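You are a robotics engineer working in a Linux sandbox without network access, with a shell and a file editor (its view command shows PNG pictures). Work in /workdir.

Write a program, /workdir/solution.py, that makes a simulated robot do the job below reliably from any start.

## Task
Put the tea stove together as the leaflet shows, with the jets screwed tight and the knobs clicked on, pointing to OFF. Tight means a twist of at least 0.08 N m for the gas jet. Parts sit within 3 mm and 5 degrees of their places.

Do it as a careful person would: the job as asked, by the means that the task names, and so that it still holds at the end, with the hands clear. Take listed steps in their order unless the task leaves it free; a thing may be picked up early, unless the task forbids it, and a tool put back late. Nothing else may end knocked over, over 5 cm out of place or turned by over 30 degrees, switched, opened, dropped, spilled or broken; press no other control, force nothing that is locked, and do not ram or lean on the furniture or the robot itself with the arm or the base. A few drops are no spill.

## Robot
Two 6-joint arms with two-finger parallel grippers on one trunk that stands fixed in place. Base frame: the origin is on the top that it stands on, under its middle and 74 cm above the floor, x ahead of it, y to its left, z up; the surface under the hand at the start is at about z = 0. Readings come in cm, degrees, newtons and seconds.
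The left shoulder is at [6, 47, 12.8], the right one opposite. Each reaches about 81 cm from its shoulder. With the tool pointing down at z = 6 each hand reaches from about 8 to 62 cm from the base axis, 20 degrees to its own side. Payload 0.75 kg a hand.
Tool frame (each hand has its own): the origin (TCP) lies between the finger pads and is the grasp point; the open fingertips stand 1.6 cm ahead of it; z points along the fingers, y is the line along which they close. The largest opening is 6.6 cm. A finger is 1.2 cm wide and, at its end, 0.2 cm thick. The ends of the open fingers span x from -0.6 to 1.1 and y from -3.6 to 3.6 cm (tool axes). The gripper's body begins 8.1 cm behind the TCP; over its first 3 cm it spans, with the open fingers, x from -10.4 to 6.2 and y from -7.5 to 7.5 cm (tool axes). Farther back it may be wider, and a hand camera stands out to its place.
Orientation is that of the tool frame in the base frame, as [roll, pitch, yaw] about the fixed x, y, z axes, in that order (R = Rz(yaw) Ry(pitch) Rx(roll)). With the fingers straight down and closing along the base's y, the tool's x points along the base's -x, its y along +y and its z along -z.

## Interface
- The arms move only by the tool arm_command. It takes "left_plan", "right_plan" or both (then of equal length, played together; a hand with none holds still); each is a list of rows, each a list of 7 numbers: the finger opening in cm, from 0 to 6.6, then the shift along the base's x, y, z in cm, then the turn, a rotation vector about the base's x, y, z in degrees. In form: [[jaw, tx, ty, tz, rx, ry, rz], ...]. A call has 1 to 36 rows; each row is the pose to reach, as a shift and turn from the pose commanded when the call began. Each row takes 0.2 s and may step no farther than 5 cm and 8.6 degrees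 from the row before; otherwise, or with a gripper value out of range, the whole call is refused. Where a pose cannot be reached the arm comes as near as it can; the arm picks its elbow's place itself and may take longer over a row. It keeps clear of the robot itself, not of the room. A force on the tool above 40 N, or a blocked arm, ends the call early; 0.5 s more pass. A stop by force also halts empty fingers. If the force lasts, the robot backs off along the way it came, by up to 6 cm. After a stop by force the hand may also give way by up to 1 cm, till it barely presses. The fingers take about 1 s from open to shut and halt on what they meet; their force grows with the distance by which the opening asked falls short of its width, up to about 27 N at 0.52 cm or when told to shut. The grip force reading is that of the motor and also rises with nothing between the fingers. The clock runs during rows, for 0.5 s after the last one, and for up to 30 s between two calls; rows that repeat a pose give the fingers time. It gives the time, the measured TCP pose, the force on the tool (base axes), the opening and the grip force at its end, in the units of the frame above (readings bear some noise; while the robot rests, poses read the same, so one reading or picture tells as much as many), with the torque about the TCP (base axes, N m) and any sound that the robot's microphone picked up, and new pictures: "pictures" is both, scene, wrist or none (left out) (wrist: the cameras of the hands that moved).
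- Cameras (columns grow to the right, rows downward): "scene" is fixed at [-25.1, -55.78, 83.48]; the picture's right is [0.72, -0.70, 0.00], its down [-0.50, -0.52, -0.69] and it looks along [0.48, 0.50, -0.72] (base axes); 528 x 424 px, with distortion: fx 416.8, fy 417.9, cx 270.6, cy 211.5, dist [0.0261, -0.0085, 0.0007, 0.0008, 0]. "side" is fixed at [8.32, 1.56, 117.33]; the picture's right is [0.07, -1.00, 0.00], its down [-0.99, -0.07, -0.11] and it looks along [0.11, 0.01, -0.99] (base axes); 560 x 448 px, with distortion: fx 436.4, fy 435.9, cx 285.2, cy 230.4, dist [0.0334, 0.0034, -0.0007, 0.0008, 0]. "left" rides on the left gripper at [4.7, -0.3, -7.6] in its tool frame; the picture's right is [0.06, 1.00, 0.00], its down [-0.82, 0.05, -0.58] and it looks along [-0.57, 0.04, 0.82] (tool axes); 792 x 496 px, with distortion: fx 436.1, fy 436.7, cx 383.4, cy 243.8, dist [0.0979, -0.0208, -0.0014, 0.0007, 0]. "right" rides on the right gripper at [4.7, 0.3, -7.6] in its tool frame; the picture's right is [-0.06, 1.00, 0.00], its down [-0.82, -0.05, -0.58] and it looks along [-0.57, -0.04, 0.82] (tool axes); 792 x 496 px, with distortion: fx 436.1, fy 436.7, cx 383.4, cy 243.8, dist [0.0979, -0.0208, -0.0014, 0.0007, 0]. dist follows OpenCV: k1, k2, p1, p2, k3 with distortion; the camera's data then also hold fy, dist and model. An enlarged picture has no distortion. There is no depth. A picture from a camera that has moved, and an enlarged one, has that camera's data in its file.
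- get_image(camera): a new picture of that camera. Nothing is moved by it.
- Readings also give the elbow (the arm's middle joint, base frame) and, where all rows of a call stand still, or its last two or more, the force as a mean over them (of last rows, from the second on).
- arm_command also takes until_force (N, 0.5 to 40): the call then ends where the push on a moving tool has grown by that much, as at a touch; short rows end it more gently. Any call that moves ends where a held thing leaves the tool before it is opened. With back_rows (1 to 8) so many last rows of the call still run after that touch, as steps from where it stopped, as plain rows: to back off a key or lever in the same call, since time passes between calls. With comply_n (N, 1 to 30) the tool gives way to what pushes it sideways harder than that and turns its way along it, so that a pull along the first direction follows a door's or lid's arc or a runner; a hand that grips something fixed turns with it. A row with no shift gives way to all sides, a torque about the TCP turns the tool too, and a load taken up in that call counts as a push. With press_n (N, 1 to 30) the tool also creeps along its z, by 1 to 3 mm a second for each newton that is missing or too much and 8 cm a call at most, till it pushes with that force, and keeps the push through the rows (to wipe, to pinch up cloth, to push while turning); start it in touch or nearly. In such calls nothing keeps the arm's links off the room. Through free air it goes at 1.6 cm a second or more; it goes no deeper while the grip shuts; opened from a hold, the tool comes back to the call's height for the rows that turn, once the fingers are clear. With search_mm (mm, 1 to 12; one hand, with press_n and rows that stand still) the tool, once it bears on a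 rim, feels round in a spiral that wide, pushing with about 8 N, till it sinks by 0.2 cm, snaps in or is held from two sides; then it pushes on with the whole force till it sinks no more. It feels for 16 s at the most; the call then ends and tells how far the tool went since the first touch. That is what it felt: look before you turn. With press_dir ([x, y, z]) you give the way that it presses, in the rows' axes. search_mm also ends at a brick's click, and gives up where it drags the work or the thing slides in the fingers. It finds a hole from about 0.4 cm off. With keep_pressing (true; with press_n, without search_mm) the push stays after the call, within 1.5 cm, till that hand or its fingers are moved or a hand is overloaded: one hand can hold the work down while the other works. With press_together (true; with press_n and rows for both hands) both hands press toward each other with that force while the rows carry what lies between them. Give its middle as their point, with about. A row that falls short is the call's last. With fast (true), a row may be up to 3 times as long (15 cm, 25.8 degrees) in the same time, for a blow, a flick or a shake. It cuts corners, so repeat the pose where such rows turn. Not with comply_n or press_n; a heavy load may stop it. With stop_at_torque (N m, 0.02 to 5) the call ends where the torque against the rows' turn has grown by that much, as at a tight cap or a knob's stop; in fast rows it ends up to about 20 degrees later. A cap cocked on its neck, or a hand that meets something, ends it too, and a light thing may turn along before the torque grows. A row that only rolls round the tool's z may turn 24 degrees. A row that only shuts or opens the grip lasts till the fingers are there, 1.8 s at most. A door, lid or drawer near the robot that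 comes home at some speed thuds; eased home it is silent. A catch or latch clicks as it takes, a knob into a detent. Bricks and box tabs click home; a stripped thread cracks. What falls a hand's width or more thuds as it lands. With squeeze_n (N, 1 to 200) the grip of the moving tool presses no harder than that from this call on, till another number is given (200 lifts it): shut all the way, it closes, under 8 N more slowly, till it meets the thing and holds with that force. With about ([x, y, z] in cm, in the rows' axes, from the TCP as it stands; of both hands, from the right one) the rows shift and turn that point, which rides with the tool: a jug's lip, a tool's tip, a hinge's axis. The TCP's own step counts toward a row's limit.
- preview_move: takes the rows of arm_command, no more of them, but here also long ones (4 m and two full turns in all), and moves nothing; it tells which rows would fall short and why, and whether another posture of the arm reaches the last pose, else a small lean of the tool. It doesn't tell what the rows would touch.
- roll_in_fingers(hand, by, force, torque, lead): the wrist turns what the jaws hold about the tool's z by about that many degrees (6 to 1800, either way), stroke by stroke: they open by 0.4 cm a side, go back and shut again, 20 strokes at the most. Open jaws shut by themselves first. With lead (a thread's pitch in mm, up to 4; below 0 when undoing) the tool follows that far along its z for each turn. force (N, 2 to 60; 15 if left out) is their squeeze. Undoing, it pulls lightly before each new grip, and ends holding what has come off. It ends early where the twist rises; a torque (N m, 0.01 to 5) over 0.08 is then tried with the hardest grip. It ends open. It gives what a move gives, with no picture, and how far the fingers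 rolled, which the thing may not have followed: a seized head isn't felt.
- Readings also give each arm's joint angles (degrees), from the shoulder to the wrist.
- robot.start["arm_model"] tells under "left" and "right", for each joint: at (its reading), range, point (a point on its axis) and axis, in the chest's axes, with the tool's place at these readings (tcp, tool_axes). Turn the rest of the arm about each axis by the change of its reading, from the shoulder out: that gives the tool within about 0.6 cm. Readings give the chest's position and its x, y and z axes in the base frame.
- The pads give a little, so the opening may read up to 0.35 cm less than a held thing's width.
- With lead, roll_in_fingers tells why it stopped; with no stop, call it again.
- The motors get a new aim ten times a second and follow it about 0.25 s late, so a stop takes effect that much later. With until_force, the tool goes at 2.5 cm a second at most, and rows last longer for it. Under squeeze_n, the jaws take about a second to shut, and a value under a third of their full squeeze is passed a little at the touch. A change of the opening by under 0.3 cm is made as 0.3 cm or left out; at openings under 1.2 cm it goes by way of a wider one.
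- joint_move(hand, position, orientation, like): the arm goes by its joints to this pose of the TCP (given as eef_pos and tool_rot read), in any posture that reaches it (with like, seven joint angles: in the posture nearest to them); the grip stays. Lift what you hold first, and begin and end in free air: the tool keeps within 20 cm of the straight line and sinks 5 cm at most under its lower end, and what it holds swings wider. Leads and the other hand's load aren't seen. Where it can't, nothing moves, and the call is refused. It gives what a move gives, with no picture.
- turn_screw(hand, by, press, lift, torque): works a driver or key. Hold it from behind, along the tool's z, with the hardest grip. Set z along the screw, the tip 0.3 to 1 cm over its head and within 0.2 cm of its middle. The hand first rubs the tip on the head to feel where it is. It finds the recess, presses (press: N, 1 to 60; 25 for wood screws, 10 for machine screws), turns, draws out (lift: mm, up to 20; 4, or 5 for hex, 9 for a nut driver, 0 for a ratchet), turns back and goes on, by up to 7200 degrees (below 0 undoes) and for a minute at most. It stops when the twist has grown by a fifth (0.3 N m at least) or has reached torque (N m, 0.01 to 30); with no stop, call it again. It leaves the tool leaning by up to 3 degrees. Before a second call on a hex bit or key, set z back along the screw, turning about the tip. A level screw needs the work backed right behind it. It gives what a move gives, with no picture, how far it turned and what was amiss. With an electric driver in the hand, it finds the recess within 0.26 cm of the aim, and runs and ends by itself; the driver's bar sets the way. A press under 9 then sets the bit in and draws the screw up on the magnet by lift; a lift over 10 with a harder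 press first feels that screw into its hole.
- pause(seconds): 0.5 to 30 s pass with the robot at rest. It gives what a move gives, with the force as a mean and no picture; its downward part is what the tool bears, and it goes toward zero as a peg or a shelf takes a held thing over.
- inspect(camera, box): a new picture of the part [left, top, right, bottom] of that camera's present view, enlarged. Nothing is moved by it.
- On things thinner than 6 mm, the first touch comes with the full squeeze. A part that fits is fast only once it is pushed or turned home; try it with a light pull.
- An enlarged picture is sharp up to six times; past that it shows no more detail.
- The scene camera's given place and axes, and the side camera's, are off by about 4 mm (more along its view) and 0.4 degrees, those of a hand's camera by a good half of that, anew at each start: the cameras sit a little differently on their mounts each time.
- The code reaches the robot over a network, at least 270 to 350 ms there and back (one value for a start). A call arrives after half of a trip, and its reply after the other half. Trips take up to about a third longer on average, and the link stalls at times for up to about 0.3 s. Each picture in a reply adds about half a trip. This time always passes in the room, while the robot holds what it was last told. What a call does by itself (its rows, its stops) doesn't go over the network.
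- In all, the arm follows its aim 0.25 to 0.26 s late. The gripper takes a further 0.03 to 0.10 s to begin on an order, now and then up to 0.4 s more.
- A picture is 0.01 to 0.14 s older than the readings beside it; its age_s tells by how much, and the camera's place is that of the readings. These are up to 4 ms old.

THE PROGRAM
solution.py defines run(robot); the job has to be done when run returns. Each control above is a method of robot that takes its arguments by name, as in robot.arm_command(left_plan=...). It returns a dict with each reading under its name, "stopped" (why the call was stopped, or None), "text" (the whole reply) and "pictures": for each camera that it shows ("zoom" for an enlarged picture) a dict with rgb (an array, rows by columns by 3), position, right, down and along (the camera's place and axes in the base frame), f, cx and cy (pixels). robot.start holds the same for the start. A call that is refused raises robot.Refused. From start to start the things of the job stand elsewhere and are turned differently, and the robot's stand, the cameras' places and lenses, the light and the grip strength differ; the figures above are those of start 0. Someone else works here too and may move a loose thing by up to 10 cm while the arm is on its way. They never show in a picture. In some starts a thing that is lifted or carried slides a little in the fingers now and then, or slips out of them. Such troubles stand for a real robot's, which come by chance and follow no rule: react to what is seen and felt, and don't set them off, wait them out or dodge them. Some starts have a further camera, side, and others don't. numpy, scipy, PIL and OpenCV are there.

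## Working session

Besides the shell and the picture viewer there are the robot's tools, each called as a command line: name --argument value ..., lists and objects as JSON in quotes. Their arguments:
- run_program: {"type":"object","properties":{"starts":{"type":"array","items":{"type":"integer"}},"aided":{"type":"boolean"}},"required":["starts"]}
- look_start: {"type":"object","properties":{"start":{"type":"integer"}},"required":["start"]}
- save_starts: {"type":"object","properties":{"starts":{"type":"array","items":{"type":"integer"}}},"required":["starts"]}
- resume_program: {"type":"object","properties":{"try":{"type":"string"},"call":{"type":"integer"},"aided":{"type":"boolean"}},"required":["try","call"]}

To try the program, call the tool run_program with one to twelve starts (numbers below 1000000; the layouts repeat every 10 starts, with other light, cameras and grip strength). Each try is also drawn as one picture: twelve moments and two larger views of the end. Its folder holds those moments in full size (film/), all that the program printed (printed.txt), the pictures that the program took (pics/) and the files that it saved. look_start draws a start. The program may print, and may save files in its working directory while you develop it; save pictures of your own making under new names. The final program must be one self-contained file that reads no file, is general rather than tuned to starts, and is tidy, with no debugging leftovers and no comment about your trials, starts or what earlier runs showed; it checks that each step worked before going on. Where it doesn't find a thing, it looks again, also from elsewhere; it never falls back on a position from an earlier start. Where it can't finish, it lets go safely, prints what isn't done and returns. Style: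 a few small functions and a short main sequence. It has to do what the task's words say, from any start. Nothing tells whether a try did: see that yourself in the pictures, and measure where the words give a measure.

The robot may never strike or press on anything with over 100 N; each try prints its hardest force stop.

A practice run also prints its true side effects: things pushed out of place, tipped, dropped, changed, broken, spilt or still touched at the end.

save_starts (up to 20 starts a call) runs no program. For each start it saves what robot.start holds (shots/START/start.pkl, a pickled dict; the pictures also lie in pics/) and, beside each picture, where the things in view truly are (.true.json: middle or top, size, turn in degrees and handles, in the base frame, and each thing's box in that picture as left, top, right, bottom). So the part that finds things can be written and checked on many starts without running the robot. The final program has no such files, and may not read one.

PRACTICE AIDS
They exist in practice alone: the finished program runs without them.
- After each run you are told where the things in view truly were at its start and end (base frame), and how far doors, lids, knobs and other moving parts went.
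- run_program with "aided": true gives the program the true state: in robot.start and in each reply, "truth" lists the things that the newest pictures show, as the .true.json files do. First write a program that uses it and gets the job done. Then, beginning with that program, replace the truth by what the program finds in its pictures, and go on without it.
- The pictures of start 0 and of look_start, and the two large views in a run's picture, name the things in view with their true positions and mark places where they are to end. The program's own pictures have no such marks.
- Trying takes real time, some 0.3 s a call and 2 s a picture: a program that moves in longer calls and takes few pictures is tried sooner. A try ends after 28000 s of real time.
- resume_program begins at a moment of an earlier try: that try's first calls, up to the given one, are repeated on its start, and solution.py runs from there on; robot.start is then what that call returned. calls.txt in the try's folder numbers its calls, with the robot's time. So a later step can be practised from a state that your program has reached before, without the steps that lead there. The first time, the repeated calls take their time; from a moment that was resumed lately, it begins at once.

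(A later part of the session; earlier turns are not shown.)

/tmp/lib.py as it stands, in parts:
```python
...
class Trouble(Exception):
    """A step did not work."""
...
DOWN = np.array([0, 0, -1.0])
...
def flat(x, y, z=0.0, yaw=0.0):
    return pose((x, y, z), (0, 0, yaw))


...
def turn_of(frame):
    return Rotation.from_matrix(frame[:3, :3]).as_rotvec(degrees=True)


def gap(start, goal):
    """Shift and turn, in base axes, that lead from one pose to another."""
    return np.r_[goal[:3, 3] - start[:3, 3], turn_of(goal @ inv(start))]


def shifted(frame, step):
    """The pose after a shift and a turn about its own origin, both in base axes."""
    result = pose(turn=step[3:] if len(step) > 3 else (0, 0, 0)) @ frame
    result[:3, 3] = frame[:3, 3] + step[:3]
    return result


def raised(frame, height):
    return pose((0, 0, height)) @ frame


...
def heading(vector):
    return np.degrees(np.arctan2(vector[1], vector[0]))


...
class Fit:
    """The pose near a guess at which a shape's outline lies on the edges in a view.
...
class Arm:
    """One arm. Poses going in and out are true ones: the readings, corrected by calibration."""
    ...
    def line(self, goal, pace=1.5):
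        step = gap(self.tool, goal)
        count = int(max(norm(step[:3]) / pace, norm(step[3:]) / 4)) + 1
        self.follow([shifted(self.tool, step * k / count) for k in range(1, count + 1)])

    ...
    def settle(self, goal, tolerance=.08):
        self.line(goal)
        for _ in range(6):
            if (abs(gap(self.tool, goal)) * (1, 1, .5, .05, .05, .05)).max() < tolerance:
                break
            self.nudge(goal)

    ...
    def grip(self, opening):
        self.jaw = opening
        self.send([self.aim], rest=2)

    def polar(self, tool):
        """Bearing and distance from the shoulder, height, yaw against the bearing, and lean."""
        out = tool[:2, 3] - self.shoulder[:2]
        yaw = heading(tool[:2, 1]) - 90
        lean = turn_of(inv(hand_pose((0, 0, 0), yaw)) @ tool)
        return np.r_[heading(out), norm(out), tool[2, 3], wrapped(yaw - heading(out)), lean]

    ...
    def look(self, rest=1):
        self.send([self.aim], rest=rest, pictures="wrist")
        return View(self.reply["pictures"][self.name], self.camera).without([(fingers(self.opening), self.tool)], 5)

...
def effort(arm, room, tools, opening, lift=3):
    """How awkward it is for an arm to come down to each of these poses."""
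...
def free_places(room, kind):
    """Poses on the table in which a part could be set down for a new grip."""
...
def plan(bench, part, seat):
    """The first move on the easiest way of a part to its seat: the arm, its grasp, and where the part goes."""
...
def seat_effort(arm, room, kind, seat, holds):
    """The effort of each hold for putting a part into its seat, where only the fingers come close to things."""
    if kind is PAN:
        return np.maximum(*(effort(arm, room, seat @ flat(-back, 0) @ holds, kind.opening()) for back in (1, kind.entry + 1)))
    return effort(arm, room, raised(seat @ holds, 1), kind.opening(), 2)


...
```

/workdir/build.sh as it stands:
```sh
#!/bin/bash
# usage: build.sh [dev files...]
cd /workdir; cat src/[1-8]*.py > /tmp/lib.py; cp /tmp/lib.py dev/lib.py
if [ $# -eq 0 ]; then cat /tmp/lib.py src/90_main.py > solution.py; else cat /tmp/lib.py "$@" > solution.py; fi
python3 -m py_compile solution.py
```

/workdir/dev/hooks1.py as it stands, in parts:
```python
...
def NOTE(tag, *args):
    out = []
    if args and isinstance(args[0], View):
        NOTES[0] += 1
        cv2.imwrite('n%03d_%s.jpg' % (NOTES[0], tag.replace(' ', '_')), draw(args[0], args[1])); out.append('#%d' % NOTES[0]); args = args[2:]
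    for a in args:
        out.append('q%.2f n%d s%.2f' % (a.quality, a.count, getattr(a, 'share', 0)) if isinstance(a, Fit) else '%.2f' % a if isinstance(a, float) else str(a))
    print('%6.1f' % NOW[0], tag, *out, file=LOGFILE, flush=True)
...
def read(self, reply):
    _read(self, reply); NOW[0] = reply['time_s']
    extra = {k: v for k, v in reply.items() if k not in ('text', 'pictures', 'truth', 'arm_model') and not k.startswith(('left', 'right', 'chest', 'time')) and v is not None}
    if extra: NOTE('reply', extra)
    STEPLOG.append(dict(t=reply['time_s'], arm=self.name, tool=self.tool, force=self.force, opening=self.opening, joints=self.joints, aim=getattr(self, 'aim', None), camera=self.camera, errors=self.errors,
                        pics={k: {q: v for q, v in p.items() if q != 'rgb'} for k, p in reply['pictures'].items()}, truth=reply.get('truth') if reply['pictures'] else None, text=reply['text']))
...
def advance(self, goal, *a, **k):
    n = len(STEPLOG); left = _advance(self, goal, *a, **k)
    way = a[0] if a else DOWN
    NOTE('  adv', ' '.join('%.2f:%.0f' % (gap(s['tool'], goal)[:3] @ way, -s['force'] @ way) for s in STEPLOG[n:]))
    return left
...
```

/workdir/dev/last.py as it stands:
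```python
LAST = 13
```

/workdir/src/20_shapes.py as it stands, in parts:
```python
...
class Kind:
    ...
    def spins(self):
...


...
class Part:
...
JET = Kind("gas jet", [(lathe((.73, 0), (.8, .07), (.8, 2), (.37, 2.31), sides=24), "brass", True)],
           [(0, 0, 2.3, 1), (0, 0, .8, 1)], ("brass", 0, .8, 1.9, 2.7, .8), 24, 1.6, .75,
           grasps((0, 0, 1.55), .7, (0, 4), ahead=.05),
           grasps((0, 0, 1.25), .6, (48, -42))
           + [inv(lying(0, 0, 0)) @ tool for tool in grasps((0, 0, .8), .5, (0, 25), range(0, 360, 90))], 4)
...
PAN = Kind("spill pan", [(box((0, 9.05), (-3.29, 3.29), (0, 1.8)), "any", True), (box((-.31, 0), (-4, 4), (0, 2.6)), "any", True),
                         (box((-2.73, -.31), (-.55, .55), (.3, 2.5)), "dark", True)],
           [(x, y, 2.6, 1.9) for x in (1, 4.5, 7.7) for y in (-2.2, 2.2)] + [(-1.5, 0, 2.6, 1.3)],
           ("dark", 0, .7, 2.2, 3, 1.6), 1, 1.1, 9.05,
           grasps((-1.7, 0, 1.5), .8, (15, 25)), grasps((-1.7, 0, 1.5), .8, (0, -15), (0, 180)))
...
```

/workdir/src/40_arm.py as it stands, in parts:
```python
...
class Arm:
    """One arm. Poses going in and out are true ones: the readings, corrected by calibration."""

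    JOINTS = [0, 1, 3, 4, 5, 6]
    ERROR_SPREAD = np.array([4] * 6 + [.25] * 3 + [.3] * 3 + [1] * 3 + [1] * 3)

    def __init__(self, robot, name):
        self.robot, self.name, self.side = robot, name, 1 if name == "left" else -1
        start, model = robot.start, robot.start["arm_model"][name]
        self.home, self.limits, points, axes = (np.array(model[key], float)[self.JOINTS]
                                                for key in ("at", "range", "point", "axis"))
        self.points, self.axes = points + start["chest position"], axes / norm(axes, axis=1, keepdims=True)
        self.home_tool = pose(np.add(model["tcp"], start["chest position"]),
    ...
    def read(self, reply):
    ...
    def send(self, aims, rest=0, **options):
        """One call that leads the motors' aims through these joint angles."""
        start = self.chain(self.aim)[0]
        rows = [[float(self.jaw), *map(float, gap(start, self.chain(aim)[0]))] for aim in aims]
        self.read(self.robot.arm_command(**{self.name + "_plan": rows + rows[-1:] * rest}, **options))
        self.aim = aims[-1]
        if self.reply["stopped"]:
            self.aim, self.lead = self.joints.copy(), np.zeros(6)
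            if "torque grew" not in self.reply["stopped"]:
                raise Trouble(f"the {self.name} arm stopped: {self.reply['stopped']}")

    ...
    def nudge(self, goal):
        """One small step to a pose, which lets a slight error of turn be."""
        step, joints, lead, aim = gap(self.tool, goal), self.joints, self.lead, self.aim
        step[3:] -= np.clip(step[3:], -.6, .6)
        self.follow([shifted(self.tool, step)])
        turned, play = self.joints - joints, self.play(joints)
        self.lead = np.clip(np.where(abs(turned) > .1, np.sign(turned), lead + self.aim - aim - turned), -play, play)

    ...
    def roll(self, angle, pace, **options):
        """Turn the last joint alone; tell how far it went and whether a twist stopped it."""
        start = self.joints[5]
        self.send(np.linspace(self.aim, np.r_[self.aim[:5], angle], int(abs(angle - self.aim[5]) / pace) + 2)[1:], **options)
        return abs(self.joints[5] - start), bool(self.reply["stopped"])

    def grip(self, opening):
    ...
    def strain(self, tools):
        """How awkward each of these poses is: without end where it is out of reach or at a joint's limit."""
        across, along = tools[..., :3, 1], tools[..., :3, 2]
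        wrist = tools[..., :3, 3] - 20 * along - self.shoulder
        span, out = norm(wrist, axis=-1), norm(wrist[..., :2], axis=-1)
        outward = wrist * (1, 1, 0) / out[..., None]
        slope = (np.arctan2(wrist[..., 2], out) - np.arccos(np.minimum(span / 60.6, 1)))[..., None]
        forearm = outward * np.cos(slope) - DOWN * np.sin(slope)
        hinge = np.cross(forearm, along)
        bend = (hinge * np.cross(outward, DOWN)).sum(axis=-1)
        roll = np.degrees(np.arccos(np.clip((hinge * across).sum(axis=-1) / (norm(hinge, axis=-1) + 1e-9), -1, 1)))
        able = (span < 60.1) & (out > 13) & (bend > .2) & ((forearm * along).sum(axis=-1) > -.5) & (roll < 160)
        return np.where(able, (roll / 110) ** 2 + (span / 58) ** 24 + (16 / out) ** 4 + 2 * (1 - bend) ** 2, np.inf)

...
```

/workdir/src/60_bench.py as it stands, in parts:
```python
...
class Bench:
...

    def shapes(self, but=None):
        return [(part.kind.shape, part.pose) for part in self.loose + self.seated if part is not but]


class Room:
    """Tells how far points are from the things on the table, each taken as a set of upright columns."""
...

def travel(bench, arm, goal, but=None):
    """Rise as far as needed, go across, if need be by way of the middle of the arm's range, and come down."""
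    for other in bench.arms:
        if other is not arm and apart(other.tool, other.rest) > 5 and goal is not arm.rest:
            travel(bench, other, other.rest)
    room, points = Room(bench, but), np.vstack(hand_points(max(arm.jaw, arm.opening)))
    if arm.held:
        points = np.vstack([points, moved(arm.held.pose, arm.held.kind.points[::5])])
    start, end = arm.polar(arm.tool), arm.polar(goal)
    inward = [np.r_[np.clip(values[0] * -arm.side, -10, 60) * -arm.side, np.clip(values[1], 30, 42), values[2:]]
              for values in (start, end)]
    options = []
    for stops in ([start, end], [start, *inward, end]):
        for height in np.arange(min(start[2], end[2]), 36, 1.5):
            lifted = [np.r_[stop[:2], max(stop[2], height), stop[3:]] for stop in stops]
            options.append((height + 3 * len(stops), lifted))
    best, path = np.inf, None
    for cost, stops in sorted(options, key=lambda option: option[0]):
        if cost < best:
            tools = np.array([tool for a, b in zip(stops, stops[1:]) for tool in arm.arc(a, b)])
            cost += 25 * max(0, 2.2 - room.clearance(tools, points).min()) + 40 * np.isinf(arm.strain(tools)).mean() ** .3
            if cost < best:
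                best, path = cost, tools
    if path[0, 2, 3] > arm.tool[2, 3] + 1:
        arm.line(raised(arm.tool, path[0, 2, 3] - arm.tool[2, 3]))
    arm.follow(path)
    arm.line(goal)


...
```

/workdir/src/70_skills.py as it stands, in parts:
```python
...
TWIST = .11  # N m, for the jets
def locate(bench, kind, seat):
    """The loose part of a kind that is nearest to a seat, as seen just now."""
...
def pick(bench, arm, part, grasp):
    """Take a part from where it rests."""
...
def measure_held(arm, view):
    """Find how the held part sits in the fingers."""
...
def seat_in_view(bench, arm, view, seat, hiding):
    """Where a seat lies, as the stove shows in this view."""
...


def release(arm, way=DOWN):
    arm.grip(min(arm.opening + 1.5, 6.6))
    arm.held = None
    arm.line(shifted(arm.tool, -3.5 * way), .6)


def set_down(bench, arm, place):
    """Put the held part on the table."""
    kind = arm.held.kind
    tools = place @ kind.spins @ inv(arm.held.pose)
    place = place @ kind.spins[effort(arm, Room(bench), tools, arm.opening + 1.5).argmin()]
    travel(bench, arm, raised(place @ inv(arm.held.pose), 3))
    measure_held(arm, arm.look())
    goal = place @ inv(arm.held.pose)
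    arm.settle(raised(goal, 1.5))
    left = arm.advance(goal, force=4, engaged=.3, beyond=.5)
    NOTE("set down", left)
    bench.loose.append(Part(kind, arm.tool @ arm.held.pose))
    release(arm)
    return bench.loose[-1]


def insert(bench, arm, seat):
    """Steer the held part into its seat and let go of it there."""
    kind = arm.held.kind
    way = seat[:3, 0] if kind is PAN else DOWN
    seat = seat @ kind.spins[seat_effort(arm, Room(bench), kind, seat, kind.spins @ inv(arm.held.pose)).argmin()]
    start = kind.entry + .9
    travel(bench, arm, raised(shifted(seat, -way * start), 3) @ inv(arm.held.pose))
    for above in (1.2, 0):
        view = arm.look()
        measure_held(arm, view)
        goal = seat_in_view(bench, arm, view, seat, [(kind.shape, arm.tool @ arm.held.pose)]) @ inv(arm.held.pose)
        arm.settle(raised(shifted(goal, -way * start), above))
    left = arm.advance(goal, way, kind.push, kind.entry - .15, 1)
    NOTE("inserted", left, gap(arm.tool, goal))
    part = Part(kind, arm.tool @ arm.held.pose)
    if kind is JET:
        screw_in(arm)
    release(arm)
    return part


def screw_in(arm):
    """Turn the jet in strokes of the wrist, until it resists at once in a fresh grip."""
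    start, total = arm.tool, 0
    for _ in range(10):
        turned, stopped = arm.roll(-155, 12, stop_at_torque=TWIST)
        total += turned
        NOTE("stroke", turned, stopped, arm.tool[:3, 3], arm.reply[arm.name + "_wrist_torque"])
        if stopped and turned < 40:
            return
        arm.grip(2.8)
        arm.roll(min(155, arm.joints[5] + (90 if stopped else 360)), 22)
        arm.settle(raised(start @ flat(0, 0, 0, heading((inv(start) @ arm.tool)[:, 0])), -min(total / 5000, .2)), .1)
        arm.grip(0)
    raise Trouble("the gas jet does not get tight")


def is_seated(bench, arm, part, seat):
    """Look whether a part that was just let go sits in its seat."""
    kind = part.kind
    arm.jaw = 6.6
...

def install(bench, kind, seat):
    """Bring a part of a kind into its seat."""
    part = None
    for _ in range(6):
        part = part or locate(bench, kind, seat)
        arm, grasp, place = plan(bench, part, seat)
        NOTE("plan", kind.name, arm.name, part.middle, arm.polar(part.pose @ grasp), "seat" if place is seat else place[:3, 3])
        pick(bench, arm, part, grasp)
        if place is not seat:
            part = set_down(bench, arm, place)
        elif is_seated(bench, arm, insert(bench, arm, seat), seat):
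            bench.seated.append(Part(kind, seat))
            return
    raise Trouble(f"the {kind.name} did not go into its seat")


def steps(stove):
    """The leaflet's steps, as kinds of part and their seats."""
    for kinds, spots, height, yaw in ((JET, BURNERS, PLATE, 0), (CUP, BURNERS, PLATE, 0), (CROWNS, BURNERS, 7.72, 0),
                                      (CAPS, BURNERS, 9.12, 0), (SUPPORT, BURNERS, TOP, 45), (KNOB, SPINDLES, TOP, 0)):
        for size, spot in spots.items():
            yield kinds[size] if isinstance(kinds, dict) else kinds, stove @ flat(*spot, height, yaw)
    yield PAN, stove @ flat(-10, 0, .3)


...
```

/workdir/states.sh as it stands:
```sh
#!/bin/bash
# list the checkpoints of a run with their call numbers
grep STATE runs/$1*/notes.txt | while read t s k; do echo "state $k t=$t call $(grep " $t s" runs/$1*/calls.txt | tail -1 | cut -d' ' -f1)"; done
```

View /workdir/start0/pics/000_scene.png

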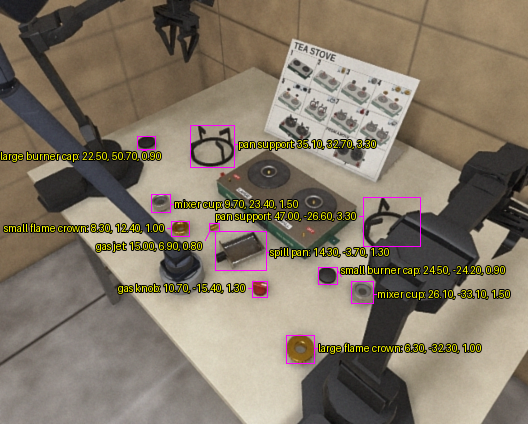

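```bash
cd /workdir; cat dev/x2.py dev/p1.py; tail -30 runs/020_start1/printed.txt; ls runs/020_start1 | head -80 | tr '\n' ' '; cat dev/f2.py
```

```text
def torques(self):
    tool, jacobian, points = self.chain(self.joints); axes = jacobian[3:].T
    levers = np.cross(axes, moved(tool, (0, 0, -20)) - np.array(points)) / 100
    return -np.r_[levers[:3] @ self.force, axes[3:] @ self.reply[self.name + "_wrist_torque"]]
MODE = [0]
def nudge(self, goal):
    step, joints, lead, aim, tau = gap(self.tool, goal), self.joints, self.lead, self.aim, torques(self)
    step[3:] -= np.clip(step[3:], -.6, .6)
    self.follow([shifted(self.tool, step)])
    turned, play = self.joints - joints, self.play(joints)
    book = lead + self.aim - aim - turned
    if MODE[0] >= 2: book = lead + (torques(self) - tau) / (5, 3, 3.3, .6, 1.4, .5)
    if MODE[0] == 0: self.lead = np.clip(np.where(abs(turned) > .1, np.sign(turned), book), -play, play)
    else: self.lead = np.clip(np.where((abs(turned) > .1) & (turned * book > 0), np.sign(turned), book), -play, play)
Arm.nudge = nudge
_play = Arm.play
Arm.play = lambda self, joints: _play(self, joints) * (.75 if MODE[0] == 3 else 1)
def run(robot):
    arm = Arm(robot, 'left'); rng = np.random.default_rng(0); R = {}
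    for r, lean in ((60, 12), (55, 4), (48, 0), (63, 24)):
        for k in range(3):
            off = rng.normal(0, .25, 3); goal = hand_pose((*(arm.shoulder[:2] + r * flat(0, 0, 0, -35)[:2, 0]), 10), -35 + rng.uniform(-50, 50) * (lean < 5), lean)
            for mode in range(4):
                MODE[0] = mode
                arm.swing(shifted(goal, np.r_[off[:2], 3.5])); n0 = len(STEPLOG)
                arm.settle(raised(goal, 2.2)); n = len(STEPLOG); _advance(arm, goal, force=30)
                E = np.array([gap(s['tool'], goal)[:3] for s in STEPLOG[n - 1:]]); xy = norm(E[:, :2], axis=1)
                R.setdefault((r, mode), []).append((n - n0, len(E) - 1, xy[-4:].mean(), xy.max(), np.diff(E[:, 2]).max(), E[-1, 2]))
    for key, v in R.items(): v = np.array(v); print(key, 'settle %.1f steps %.1f xy end %.3f max %.2f jump %.2f final' % (v[:, 0].mean(), v[:, 1].mean(), v[:, 2].mean(), v[:, 3].max(), v[:, 4].max()), v[:, 5])
# offline planner test on the truth layouts
exec(open('lib.py').read()); exec(open('devtools.py').read())
import time, types
ST={0:(34.6,0),4:(34.6,0),1:(39.5,5),8:(39.5,5),2:(39.5,-5),3:(39.5,-5),7:(39.5,-5),9:(39.5,-5),5:(39.5,-10),6:(34.6,10)}
K={k.name:k for k in KINDS}
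def part_of(t):
    k=K[t['name']]; x,y=t['centre'][:2]; w=t['yaw']
    return Part(k, lying(x,y,w+180) if k is JET else flat(x,y,0,w+90)@flat(-3.17,0) if k is PAN else flat(x,y,0,w+{KNOB:90,SUPPORT:45}.get(k,0)))
def bench_of(s):
    th={}
    for f in glob.glob(f'../shots/{s}/pics/*.true.json'):
        for t in json.load(open(f))['things']: th[tuple(t['centre'])]=t
    robot=types.SimpleNamespace(start=pickle.load(open(f'../shots/{s}/start.pkl','rb')))
    b=Bench([Arm(robot,n) for n in ('left','right')],flat(*ST[s%10])); b.loose=[part_of(t) for t in th.values() if t['name'] in K]
    return b
def simulate(b):
    out=[]
    for kind,seat in steps(b.stove):
        part=min([p for p in b.loose if p.kind is kind],key=lambda part: abs(part.middle[1] - 3 * seat[1, 3] + 2 * b.stove[1, 3])); o=''.join(w[:2] for w in kind.name.split())+':'
        for n in range(5):
            t=time.time()
            try: arm,g,place=plan(b,part,seat)
            except Trouble as e: o+=' FAIL'; break
            room=Room(b,part); tool=(part.pose@g)[None]; f,bd=(room.clearance(tool,p)[0] for p in hand_points(kind.opening(g))); pol=arm.polar(tool[0])
            o+=' %s l%.0f y%.0f e%.0f'%(arm.name[0].upper(),-pol[5],pol[3],effort(arm,room,tool,kind.opening(g))[0])+(' f%.1f'%f if f<.8 else '')+(' b%.1f'%bd if bd<2 else '')+(' %.0fs'%(time.time()-t) if time.time()-t>2 else '')
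            if place is seat: o+=' >e%.0f'%seat_effort(arm,room,kind,seat,kind.spins@g).min(); break
            o+=' >(%.0f,%.0f)'%tuple(place[:2,3]); part.pose=place
        b.loose.remove(part); b.seated.append(Part(kind,seat)); out.append(o)
    return out
if __name__=='__main__':
    for s in map(int,sys.argv[1:]): print(s,' | '.join(simulate(bench_of(s))))
TROUBLE the left arm stopped: stopped in row 1 (left hand): the held thing left the tool; the commanded pose is now the measured one
real 639s, cpu 20s, sim 917s, calls 421
calls.txt film film.png n001_seen.jpg n002_pick.jpg n003_held.jpg n004_pick.jpg n005_held.jpg n006_pick.jpg n007_held.jpg n008_stove.jpg n009_held.jpg n010_stove.jpg n011_stove.jpg n012_check.jpg n013_seen.jpg n014_pick.jpg n015_held.jpg n016_pick.jpg n017_held.jpg n018_pick.jpg n019_held.jpg n020_stove.jpg n021_held.jpg n022_stove.jpg n023_stove.jpg n024_check.jpg n025_seen.jpg n026_pick.jpg n027_held.jpg n028_stove.jpg n029_held.jpg n030_stove.jpg n031_stove.jpg n032_check.jpg n033_seen.jpg n034_pick.jpg n035_held.jpg n036_stove.jpg n037_held.jpg n038_stove.jpg n039_stove.jpg n040_check.jpg n041_seen.jpg n042_pick.jpg n043_held.jpg n044_pick.jpg notes.txt pics printed.txt solution.py state_259.9.pkl state_505.6.pkl state_700.0.pkl state_763.6.pkl state_830.4.pkl steps.pkl exec(open('lib.py').read()); exec(open('devtools.py').read())
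import types, re
robot=types.SimpleNamespace(start=pickle.load(open('../shots/1/start.pkl','rb')))
def tau_of(arm,q,F,tq):
    T,J,P=arm.chain(q); w=moved(T,(0,0,-20)); Jw=np.cross(J[3:].T,w-np.array(P))
    return -np.r_[Jw[:3]@F/100, J[3:,3:].T@tq]
def series(run,name):
    if os.path.exists(run+'/steps.pkl'):
        L=[s for s in pickle.load(open(run+'/steps.pkl','rb')) if s['arm']==name]
        return [(s['joints'],nx['aim'],s['force'],np.array(eval(re.search(name+r'_wrist_torque: (.*)',s['text']).group(1)))) for s,nx in zip(L,L[1:]) if nx['aim'] is not None]
    D=pickle.load(open(run+'/log.pkl','rb')); L=D['log'] if isinstance(D,dict) else D
    return [(l['joints'],l['aim'],np.array(l['r'][name+'_wrist_force']),np.array(l['r'][name+'_wrist_torque'])) for l in L if l['arm']==name]
if __name__=='__main__':
  for run in sys.argv[1:]:
    for name in ('left','right'):
        arm=Arm(robot,name)
        try: S=series(run,name)
        except Exception as e: print(run,e); continue
        if len(S)<10: continue
        q=np.array([s[0] for s in S]); aim=np.array([s[1] for s in S]); tau=np.array([tau_of(arm,s[0],s[2],s[3]) for s in S])
        reach=(30.6*np.sin(np.radians(q[:,1]+11))+30*np.sin(np.radians(q[:,1]+q[:,2])))[1:]; d=np.diff(q,axis=0); dl=np.diff(aim-q,axis=0); dt=np.diff(tau,axis=0); tau=tau[1:]; sm=abs(d).max(1)<1.5
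        o='%s %s n%d'%(run[8:],name,len(S))
        for j in (1,2,3,4):
            up,dn=d[:,j]>.3,d[:,j]<-.3
            if j==1:
                f=lambda m: np.polyfit(reach[m]-40,tau[m,j],1) if m.sum()>3 else np.zeros(2)
                o+=' | J2 +%s -%s'%(f(up),f(dn))
            else: o+=' | J%d %.2f %.2f'%(j+1,np.median(tau[up,j]),np.median(tau[dn,j]))
            big=sm&(abs(dt[:,j])>(1 if j<3 else .15))
            o+=' k%.2f'%(1/np.median(dl[big,j]/dt[big,j])) if big.sum()>3 else ''
        print(o)
```

```bash
cd /workdir; cp -r src src_v1; python3 - <<'E'
import re
def sub(f,a,b):
    s=open(f).read(); assert s.count(a)==1,(f,a,s.count(a)); open(f,'w').write(s.replace(a,b))
A='src/40_arm.py'
sub(A,'''        self.lead = np.clip(np.where(abs(turned) > .1, np.sign(turned), lead + self.aim - aim - turned), -play, play)''',
'''        lead = lead + self.aim - aim - turned
        self.lead = np.clip(np.where((abs(turned) > .1) & (turned * lead > 0), np.sign(turned), lead), -play, play)''')
sub(A,'(span / 58) ** 24','(span / 55) ** 16')
sub(A,'''        self.read(self.robot.arm_command(**{self.name + "_plan": rows + rows[-1:] * rest}, **options))
''','''        try:
            self.read(self.robot.arm_command(**{self.name + "_plan": rows + rows[-1:] * rest}, **options))
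        except self.robot.Refused as refusal:
            raise Trouble(f"a move of the {self.name} arm was refused: {refusal}") from refusal
''')
sub(A,'''        """Turn the last joint alone; tell how far it went and whether a twist stopped it."""
        start = self.joints[5]
        self.send(np.linspace(self.aim, np.r_[self.aim[:5], angle], int(abs(angle - self.aim[5]) / pace) + 2)[1:], **options)
        return abs(self.joints[5] - start), bool(self.reply["stopped"])
''','''        """Turn the last joint alone, by pace degrees a row."""
        self.send(np.linspace(self.aim, np.r_[self.aim[:5], angle], int(abs(angle - self.aim[5]) / pace) + 2)[1:], **options)

    def twist(self, torque):
        """Turn clockwise as far as the wrist goes; tell whether what is held stood firm against the torque."""
        while self.joints[5] > -150:
            self.roll(-155, 12, stop_at_torque=torque)
            self.roll(self.joints[5] - 1.5 * torque / self.ROLL_STIFFNESS - .5, 2)
            NOTE("twist", self.joints[5], self.joints[5] - self.aim[5])
            if (self.joints[5] - self.aim[5]) * self.ROLL_STIFFNESS > torque + self.ROLL_FRICTION:
                return True
        return False
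''')
sub(A,'''    ERROR_SPREAD =''','''    ROLL_STIFFNESS, ROLL_FRICTION = .12, .04  # of the last joint, in N m a degree and in N m
    ERROR_SPREAD =''')
B='src/60_bench.py'
sub(B,'''

    def shapes(self, but=None):
        return [(part.kind.shape, part.pose) for part in self.loose + self.seated if part is not but]
''','\n')
sub(B,'def travel(bench, arm, goal, but=None):','def travel(bench, arm, goal):')
sub(B,'room, points = Room(bench, but), np','room, points = Room(bench), np')
E
sed -i 's/grasps((0, 0, 1.55), .7, (0, 4), ahead=.05)/grasps((0, 0, 1.55), .7, [0], ahead=.05)/' src/20_shapes.py
./build.sh dev/hooks1.py dev/last.py; cd dev; time python3 p1.py 0 1 2 3 4 5 6 7 8 9
```

```text
0 gaje: L l-0 y-23 e0 >(49,43) L l48 y-87 e5 >(45,44) L l-0 y4 e0 >e1 | gaje: R l-0 y-59 e1 >(41,-39) R l48 y80 e5 >(37,-44) R l-0 y9 e0 >e1 | micu: L l-0 y1 e0 >e1 | micu: R l-0 y0 e0 >e1 | laflcr: R l-20 y6 e1 >(17,8) L l12 y14 e1 >e2 | smflcr: R l12 y-9 e4 >e1 | labuca: L l-0 y-2 e1 >e3 | smbuca: R l12 y0 e1 >e2 | pasu: L l0 y22 e0 >e1 | pasu: R l-0 y38 e0 >e1 | gakn: L l-20 y120 e3 >(25,24) L l-0 y-84 e1 >e1 | gakn: R l-0 y38 e1 >e2 | sppa: R l-15 y-101 e2 >(13,-12) R l15 y12 e1 >e4
1 gaje: L l0 y-16 e1 >(12,16) L l48 y-104 e5 >(13,16) L l-0 y2 e0 >e1 | gaje: R l-20 y164 e18 f0.1 >(53,-39) R l48 y83 e5 >(45,-44) R l-0 y-34 e0 >e6 | micu: L l-0 y-2 e1 >e1 | micu: R l12 y6 e1 >e2 | laflcr: R l-0 y-5 e1 >(13,-12) L l24 y8 e2 >e2 | smflcr: L l24 y-6 e2 >e5 | labuca: L l12 y25 e1 >e3 | smbuca: R l-20 y-8 e1 >(45,-44) R l24 y26 e2 >e3 | pasu: L l0 y14 e0 >e1 | pasu: R l15 y29 e1 >e1 | gakn: L l-0 y67 e1 >e0 | gakn: R l-0 y-19 e0 >e1 | sppa: L l15 y91 e4 >e2
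2 gaje: L l10 y80 e2 >(18,12) L l48 y74 e5 >(13,16) L l-0 y2 e0 >e6 | gaje: R l-0 y29 e0 >(18,-12) R l48 y-74 e5 >(13,-16) R l-0 y28 e0 >e1 | micu: L l12 y7 e1 >e2 | micu: R l12 y7 e1 >e1 | laflcr: R l24 y-59 e3 >e5 | smflcr: L l0 y0 e0 >(17,4) R l12 y-18 e1 >e1 | labuca: L l24 y2 e2 >e4 | smbuca: R l12 y6 e1 >e2 | pasu: L l15 y27 e1 >e1 | pasu: R l0 y-19 e0 >e1 | gakn: L l20 y27 e6 f0.4 >(21,4) L l-0 y26 e0 >e1 | gakn: R l-0 y94 e1 >e0 | sppa: R l15 y82 e2 >e2
3 gaje: L l-0 y32 e0 >(13,21) L l-42 y-14 e2 >(13,16) L l-0 y2 e0 >e6 | gaje: R l-15 y126 e2 >(14,-20) R l-42 y102 e3 >(13,-20) R l-0 y-0 e0 >e1 | micu: L l12 y-4 e1 >e2 | micu: R l-0 y-1 e0 >e1 | laflcr: R l24 y80 e3 >e5 | smflcr: L l-0 y6 e1 >(17,0) R l12 y13 e1 >e1 | labuca: L l24 y38 e2 >e4 | smbuca: R l-0 y5 e1 >e3 | pasu: L l15 y44 e1 >e1 | pasu: R l-0 y40 e0 >e1 | gakn: L l35 y3 e15 b1.3 >(41,24) L l-0 y78 e1 >e1 | gakn: R l0 y46 e1 >e0 | sppa: R l15 y116 e3 >e2
4 gaje: L l-0 y-15 e1 >(21,41) L l-42 y-61 e2 >(49,44) L l-0 y4 e0 >e1 | gaje: R l48 y-124 e10 b1.9 >(45,-44) R l-0 y-49 e1 >e1 | micu: L l-0 y-3 e0 >e1 | micu: R l12 y3 e1 >e1 | laflcr: R l24 y78 e3 >e6 | smflcr: L l-0 y5 e0 >(13,12) R l24 y-8 e2 >e2 | labuca: L l12 y-21 e1 >e3 | smbuca: R l12 y-34 e1 >e2 | pasu: L l-0 y2 e0 >e1 | pasu: R l-0 y29 e0 >e1 | gakn: R l20 y2 e1 >(13,12) L l-0 y-11 e0 >e1 | gakn: R l-0 y-23 e0 >e1 | sppa: L l15 y-3 e1 >e4
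5 gaje: FAIL | gaje: R l0 y-18 e1 >(26,-4) R l48 y-67 e5 >(21,-8) R l-0 y36 e0 >e0 | micu: L l24 y4 e1 >e2 | micu: R l-0 y6 e0 >e0 | laflcr: R l24 y-138 e6 >e3 | smflcr: L l-0 y-8 e0 >(17,4) R l12 y-18 e1 >e1 | labuca: R l24 y-12 e3 >e4 | smbuca: R l-0 y8 e1 >e2 | pasu: L l15 y-22 e1 >e3 | pasu: R l0 y-3 e0 >e0 | gakn: R l0 y123 e2 >(17,0) L l-0 y-13 e1 >e2 | gakn: R l20 y-5 e6 f0.4 >(45,-36) R l-0 y-105 e2 >e0 | sppa: R l15 y35 e1 >e2
6 gaje: L l-0 y91 e3 >(14,20) L l48 y77 e5 >(13,20) L l-0 y0 e0 >e0 | gaje: R l10 y-26 e1 >(18,-21) L l48 y36 e6 >(13,20) L l-0 y0 e0 >e4 | micu: L l0 y8 e1 >e0 | micu: R l24 y21 e2 >e2 | laflcr: R l-0 y-5 e1 >(17,-4) L l12 y18 e1 >e1 | smflcr: L l12 y13 e1 >e3 | labuca: L l-0 y27 e4 >e2 | smbuca: R l24 y-3 e2 >e4 | pasu: L l0 y-31 e0 >e1 | pasu: R l15 y22 e1 >e1 | gakn: L l-0 y-154 e21 b1.0 >e1 | gakn: R l-0 y87 e1 >e1 | sppa: L l-15 y-137 e5 f0.6 >(17,8) L l15 y-16 e1 >e2
7 gaje: L l15 y-12 e1 >(40,39) L l-42 y55 e2 >(49,44) L l-0 y4 e0 >e6 | gaje: L l0 y31 e0 >(13,21) R l48 y6 e5 >(13,-16) R l-0 y-2 e0 >e1 | micu: L l12 y-1 e1 >e2 | micu: R l-0 y-0 e1 >e1 | laflcr: R l24 y-99 e4 >e5 | smflcr: L l-0 y2 e1 >(17,4) R l12 y-18 e1 >e1 | labuca: L l12 y-2 e1 >e5 | smbuca: R l12 y-1 e1 >e2 | pasu: L l15 y-32 e1 >e1 | pasu: R l-0 y2 e0 >e1 | gakn: L l-0 y114 e2 >e1 | gakn: R l0 y-40 e1 >e2 | sppa: R l15 y-63 e1 >e2
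8 gaje: L l-0 y-62 e1 >(36,43) L l-42 y49 e2 >(37,44) L l-0 y-9 e0 >e1 | gaje: R l48 y-82 e9 b1.9 >(37,-44) R l-0 y-6 e0 >e6 | micu: L l0 y-1 e1 >e1 | micu: R l24 y-7 e1 >e1 | laflcr: R l45 y46 e5 >(13,8) L l12 y-25 e1 >e2 | smflcr: L l24 y3 e2 >e5 | labuca: L l0 y28 e2 >e3 | smbuca: R l24 y12 e2 >e3 | pasu: L l-0 y-15 e0 >e1 | pasu: R l15 y11 e1 >e1 | gakn: L l-0 y-36 e1 >e2 | gakn: R l-0 y33 e1 >e2 | sppa: R l-0 y18 e3 f0.7 >(17,-8) L l15 y-12 e1 >e2
9 gaje: R l15 y-19 e3 f0.6 >(36,-43) R l-42 y-49 e2 >(17,20) L l-0 y-7 e0 >e6 | gaje: R l-0 y-15 e0 >(33,-35) R l48 y69 e6 >(29,-40) R l-0 y-2 e0 >e1 | micu: L l12 y-3 e1 >e2 | micu: R l0 y145 e8 >e1 | laflcr: R l24 y56 e3 >e5 | smflcr: R l12 y-67 e2 >e1 | labuca: L l12 y-5 e1 >e5 | smbuca: R l12 y16 e1 >e2 | pasu: L l15 y-5 e1 >e1 | pasu: R l-0 y6 e0 >e1 | gakn: L l-0 y89 e1 >e1 | gakn: R l0 y-50 e1 >e0 | sppa: R l15 y147 e4 >e2
real	0m57.368s
user	0m56.849s
sys	0m0.273s
```

```bash
cd /workdir; sed -i 's/grasps((0, 0, 1.55), .7, \[0\], ahead=.05)/grasps((0, 0, 1.55), .7, (0, 4), ahead=.05)/' src/20_shapes.py
python3 - <<'E'
def sub(f,a,b):
    s=open(f).read(); assert s.count(a)==1,(f,a,s.count(a)); open(f,'w').write(s.replace(a,b))
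S='src/70_skills.py'
s=open(S).read()
i,j=s.index('def insert('),s.index('def steps(')
s=s[:i]+'''def insert(bench, arm, seat):
    """Steer the held part into its seat, and let go of it once it is home."""
    kind = arm.held.kind
    way = seat[:3, 0] if kind is PAN else DOWN
    seat = seat @ kind.spins[seat_effort(arm, Room(bench), kind, seat, kind.spins @ inv(arm.held.pose)).argmin()]
    start = kind.entry + .9
    travel(bench, arm, raised(shifted(seat, -way * start), 3) @ inv(arm.held.pose))
    for _ in range(4):
        for above in (1.2, 0):
            view = arm.look()
            measure_held(arm, view)
            goal = seat_in_view(bench, arm, view, seat, [(kind.shape, arm.tool @ arm.held.pose)]) @ inv(arm.held.pose)
            arm.settle(raised(shifted(goal, -way * start), above))
        left = arm.advance(goal, way, kind.push, kind.entry - .15, 1)
        NOTE("inserted", left, gap(arm.tool, goal))
        if screw_in(arm) if kind is JET and left < .5 else left < .25:
            return release(bench, arm)
        arm.line(shifted(arm.tool, way * (left - start)), .4)
        arm.line(raised(shifted(goal, -way * start), 1.5), .6)
    raise Trouble(f"the {kind.name} does not go into its seat")


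def screw_in(arm):
    """Turn the held jet in strokes of the wrist; tell whether it stood firm, and again in a fresh grip."""
    start, total, was_firm = arm.tool, 0, False
    for _ in range(9):
        before = arm.joints[5]
        firm = arm.twist(TWIST)
        total += before - arm.joints[5]
        NOTE("stroke", before - arm.joints[5], firm, arm.tool[:3, 3], arm.opening)
        if was_firm and firm and before - arm.joints[5] < 30:
            return True
        was_firm = firm
        arm.grip(2.8)
        arm.roll(min(155, arm.joints[5] + (90 if firm else 360)), 22)
        arm.settle(raised(start @ flat(0, 0, 0, heading((inv(start) @ arm.tool)[:, 0])), -min(total / 5000, .2)), .1)
        arm.grip(0)
        if arm.opening < 1:
            raise Trouble("the gas jet came off its stud")
    return False


def is_seated(bench, arm, part, seat):
    """Look whether a part that was just let go sits in its seat."""
    kind = part.kind
    arm.jaw = 6.6
    arm.line(raised(arm.tool, 2))
    view = arm.look()
    fit = Fit(view, kind.shape, part.pose, (.4, .4, .4, 4, 4, 6), (14, 9, 5, 3, 2))
    off = inv(seat_in_view(bench, arm, view, seat, [(kind.shape, fit.pose)])) @ fit.pose
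    NOTE("check", view, [(kind.shape, fit.pose)], fit, np.r_[off[:3, 3], turn_of(off)])
    part.pose = fit.pose
    return True


def free_hand(bench, arm):
    """After trouble, let go safely: what is still held goes on the table, what is lost is noted for a search."""
    if arm.held and arm.opening > .3:
        places = free_places(Room(bench), arm.held.kind)
        costs = effort(arm, Room(bench), places @ inv(arm.held.pose), arm.opening + 1.5)
        return set_down(bench, arm, places[costs.argmin()])
    if arm.held:
        arm.held = Part(arm.held.kind, inv(arm.tool) @ flat(*arm.tool[:2, 3]))
    release(bench, arm)


def install(bench, kind, seat):
    """Bring a part of a kind into its seat, by way of the table where it needs a new grip."""
    part = None
    for _ in range(12):
        part = part or locate(bench, kind, seat)
        arm, grasp, place = plan(bench, part, seat)
        NOTE("plan", kind.name, arm.name, part.middle, arm.polar(part.pose @ grasp), "seat" if place is seat else place[:3, 3])
        try:
            pick(bench, arm, part, grasp)
            part = insert(bench, arm, seat) if place is seat else set_down(bench, arm, place)
            if place is seat and is_seated(bench, arm, part, seat):
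                bench.loose.remove(part)
                bench.seated.append(Part(kind, seat))
                return
        except Trouble as trouble:
            print(f"Trying again, as {trouble}.")
            NOTE("RETRY", trouble)
            free_hand(bench, arm)
            part = None
    raise Trouble(f"the {kind.name} did not go into its seat")


'''+s[j:]
open(S,'w').write(s)
sub(S,'''def release(arm, way=DOWN):
    arm.grip(min(arm.opening + 1.5, 6.6))
    arm.held = None
    arm.line(shifted(arm.tool, -3.5 * way), .6)
''','''def release(bench, arm):
    """Open the fingers and lift them clear; tell what they held."""
    part, arm.held = arm.held and Part(arm.held.kind, arm.tool @ arm.held.pose), None
    bench.loose += [part] if part else []
    arm.grip(min(arm.opening + 1.5, 6.6))
    arm.line(raised(arm.tool, 3.5), .6)
    return part
''')
sub(S,'''    bench.loose.append(Part(kind, arm.tool @ arm.held.pose))
    release(arm)
    return bench.loose[-1]
''','''    return release(bench, arm)
''')
H='dev/hooks1.py'
sub(H,'''            install(bench, kind, seat)
''','''            try: install(bench, kind, seat)
            except Trouble as e:
                print('TROUBLE', k, e); NOTE('TROUBLE', k, e)
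                for arm in bench.arms:
                    if arm.held: release(bench, arm)
''')
sub(H,"    if extra: NOTE('reply', extra)","    if extra: NOTE('reply', str(extra.get('stopped') or extra)[:150])")
sub(H,"    STEPLOG.append(","    if len(STEPLOG) % 100 == 99: pickle.dump(STEPLOG, open('steps.pkl', 'wb'))\n    STEPLOG.append(")
E
echo "LAST = 13" > dev/last.py; ./build.sh dev/hooks1.py dev/last.py
```

```text
(no output)
```

resume_program --try "020_start1" --call 459

```text
start 1: the program crashed; ended at 833 s after 0 calls; force stops 0; side effects: none; picture: runs/023_start1/film.png
truly, at the start (base frame, cm): pan support middle [49.2, 31.7, 3.3], turned 128.0 degrees; mixer cup middle [20.2, 30.1, 1.5], turned 53.0 degrees; large flame crown middle [16.6, -31.2, 1.0], turned 156.0 degrees; large burner cap middle [53.6, 46.7, 0.9], turned -110.0 degrees; pan support middle [36.7, -29.4, 3.3], turned 100.0 degrees; mixer cup middle [34.6, -46.8, 1.5], turned -84.0 degrees; small flame crown middle [42.9, 52.3, 1.0], turned 62.0 degrees; small burner cap middle [20.3, -44.0, 0.9], turned 3.0 degrees; spill pan middle [19.0, -0.4, 1.3], turned -79.0 degrees; gas jet middle [23.7, 13.5, 0.8], turned -168.0 degrees; gas knob middle [33.2, 30.1, 1.3], turned -54.0 degrees; gas jet middle [54.4, -15.6, 0.8], turned -73.0 degrees; gas knob middle [19.7, -14.6, 1.3], turned -42.0 degrees
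truly, at the end (base frame, cm): pan support middle [49.2, 31.7, 3.3], turned 128.0 degrees; mixer cup middle [41.9, 13.5, 7.0], turned 67.0 degrees; large flame crown middle [16.6, -31.2, 1.0], turned 156.0 degrees; large burner cap middle [53.6, 46.7, 0.9], turned -110.0 degrees; pan support middle [36.7, -29.4, 3.3], turned 100.0 degrees; mixer cup middle [41.9, -3.5, 7.0], turned -40.0 degrees; small flame crown middle [42.9, 52.3, 1.0], turned 62.0 degrees; small burner cap middle [20.3, -44.0, 0.9], turned 3.0 degrees; spill pan middle [19.0, -0.4, 1.3], turned -79.0 degrees; gas jet middle [41.9, 13.5, 6.7], turned -119.0 degrees; gas knob middle [33.2, 30.1, 1.3], turned -54.0 degrees; gas jet middle [41.9, -3.5, 7.0], turned 174.0 degrees; gas knob middle [19.7, -14.6, 1.3], turned -42.0 degrees; leaflet middle [73.3, 6.8, 13.3], turned -82.0 degrees
real 0s, cpu 1s, sim 0s, calls 0
Traceback (most recent call last):
  File "solution.py", line 1214, in run
    bench, first = load_state(robot, max(glob.glob('/workdir/runs/*/state_%.1f.pkl' % robot.start['time_s']), key=os.path.getmtime))
                                     ~~~^^^^^^^^^^^^^^^^^^^^^^^^^^^^^^^^^^^^^^^^^^^^^^^^^^^^^^^^^^^^^^^^^^^^^^^^^^^^^^^^^^^^^^^^^^^
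ValueError: max() iterable argument is empty
```

```bash
cd /workdir; ./states.sh 020; sed -n '455,463p' runs/020_start1/calls.txt | cut -c1-150; ls runs/023_start1; tail -3 runs/023_start1/calls.txt | cut -c1-150; wc -l runs/023_start1/calls.txt; grep -n "def release" -A8 solution.py
```

```text
state 0 t=259.9 call 97
state 1 t=505.6 call 250
state 2 t=700.0 call 371
state 3 t=763.6 call 414
state 4 t=830.4 call 459
455 824.1 s arm_command
456 825.9 s arm_command
457 827.9 s arm_command
458 829.1 s arm_command
459 830.4 s arm_command
460 835.1 s arm_command
461 836.1 s arm_command
462 837.3 s arm_command
463 841.4 s arm_command
calls.txt
film
film.png
notes.txt
pics
printed.txt
solution.py
steps.pkl
457 830.5 s arm_command
458 831.7 s arm_command
459 832.9 s arm_command
459 runs/023_start1/calls.txt
1014:def release(bench, arm):
1015-    """Open the fingers and lift them clear; tell what they held."""
1016-    part, arm.held = arm.held and Part(arm.held.kind, arm.tool @ arm.held.pose), None
1017-    bench.loose += [part] if part else []
1018-    arm.grip(min(arm.opening + 1.5, 6.6))
1019-    arm.line(raised(arm.tool, 3.5), .6)
1020-    return part
1021-
1022-
```

```bash
cd /workdir; python3 - <<'E'
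def sub(f,a,b):
    s=open(f).read(); assert s.count(a)==1,(f,a,s.count(a)); open(f,'w').write(s.replace(a,b))
H='dev/hooks1.py'
sub(H,"max(glob.glob('/workdir/runs/*/state_%.1f.pkl' % robot.start['time_s']), key=os.path.getmtime))","find_state(robot))")
sub(H,"def run(robot):",'''def find_state(robot):
    now = robot.start['time_s']; best = []
    for f in glob.glob('/workdir/runs/*/state_*.pkl'):
        if abs(float(os.path.basename(f)[6:-4]) - now) < 60:
            D = pickle.load(open(f, 'rb'))
            best.append((round(sum(abs(np.array(robot.start[d['name'] + '_joint angles'])[Arm.JOINTS] - d['joints']).sum() for d in D['arms']) / 3), abs(D['t'] - now), f))
    print('state', min(best)); return min(best)[2]
def run(robot):''')
E
./build.sh dev/hooks1.py dev/last.py
```

```text
(no output)
```

resume_program --try "020_start1" --call 459

```text
start 1: the program ran to its end; ended at 1641 s after 579 calls; force stops 0; side effects: none; picture: runs/024_start1/film.png
truly, at the start (base frame, cm): pan support middle [49.2, 31.7, 3.3], turned 128.0 degrees; mixer cup middle [20.2, 30.1, 1.5], turned 53.0 degrees; large flame crown middle [16.6, -31.2, 1.0], turned 156.0 degrees; large burner cap middle [53.6, 46.7, 0.9], turned -110.0 degrees; pan support middle [36.7, -29.4, 3.3], turned 100.0 degrees; mixer cup middle [34.6, -46.8, 1.5], turned -84.0 degrees; small flame crown middle [42.9, 52.3, 1.0], turned 62.0 degrees; small burner cap middle [20.3, -44.0, 0.9], turned 3.0 degrees; spill pan middle [19.0, -0.4, 1.3], turned -79.0 degrees; gas jet middle [23.7, 13.5, 0.8], turned -168.0 degrees; gas knob middle [33.2, 30.1, 1.3], turned -54.0 degrees; gas jet middle [54.4, -15.6, 0.8], turned -73.0 degrees; gas knob middle [19.7,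 -14.6, 1.3], turned -42.0 degrees
truly, at the end (base frame, cm): pan support middle [42.0, 13.4, 8.3], turned 89.0 degrees; mixer cup middle [41.9, 13.4, 7.0], turned 60.0 degrees; large flame crown middle [42.0, 13.3, 8.7], turned -120.0 degrees; large burner cap middle [42.0, 13.3, 9.9], turned 176.0 degrees; pan support middle [42.0, -3.5, 8.3], turned 90.0 degrees; mixer cup middle [41.9, -3.5, 7.0], turned -37.0 degrees; small flame crown middle [41.9, -3.6, 8.7], turned 1.0 degrees; small burner cap middle [41.9, -3.6, 9.9], turned 12.0 degrees; spill pan middle [32.7, 5.1, 1.6], turned -90.0 degrees; gas jet middle [41.9, 13.5, 6.7], turned -119.0 degrees; gas knob middle [31.9, 19.0, 6.4], turned -90.0 degrees; gas knob middle [31.9, -9.0, 6.4], turned -90.0 degrees
state (56, 2.5, '/workdir/runs/020_start1/state_830.4.pkl')
real 716s, cpu 28s, sim 1640s, calls 581
```

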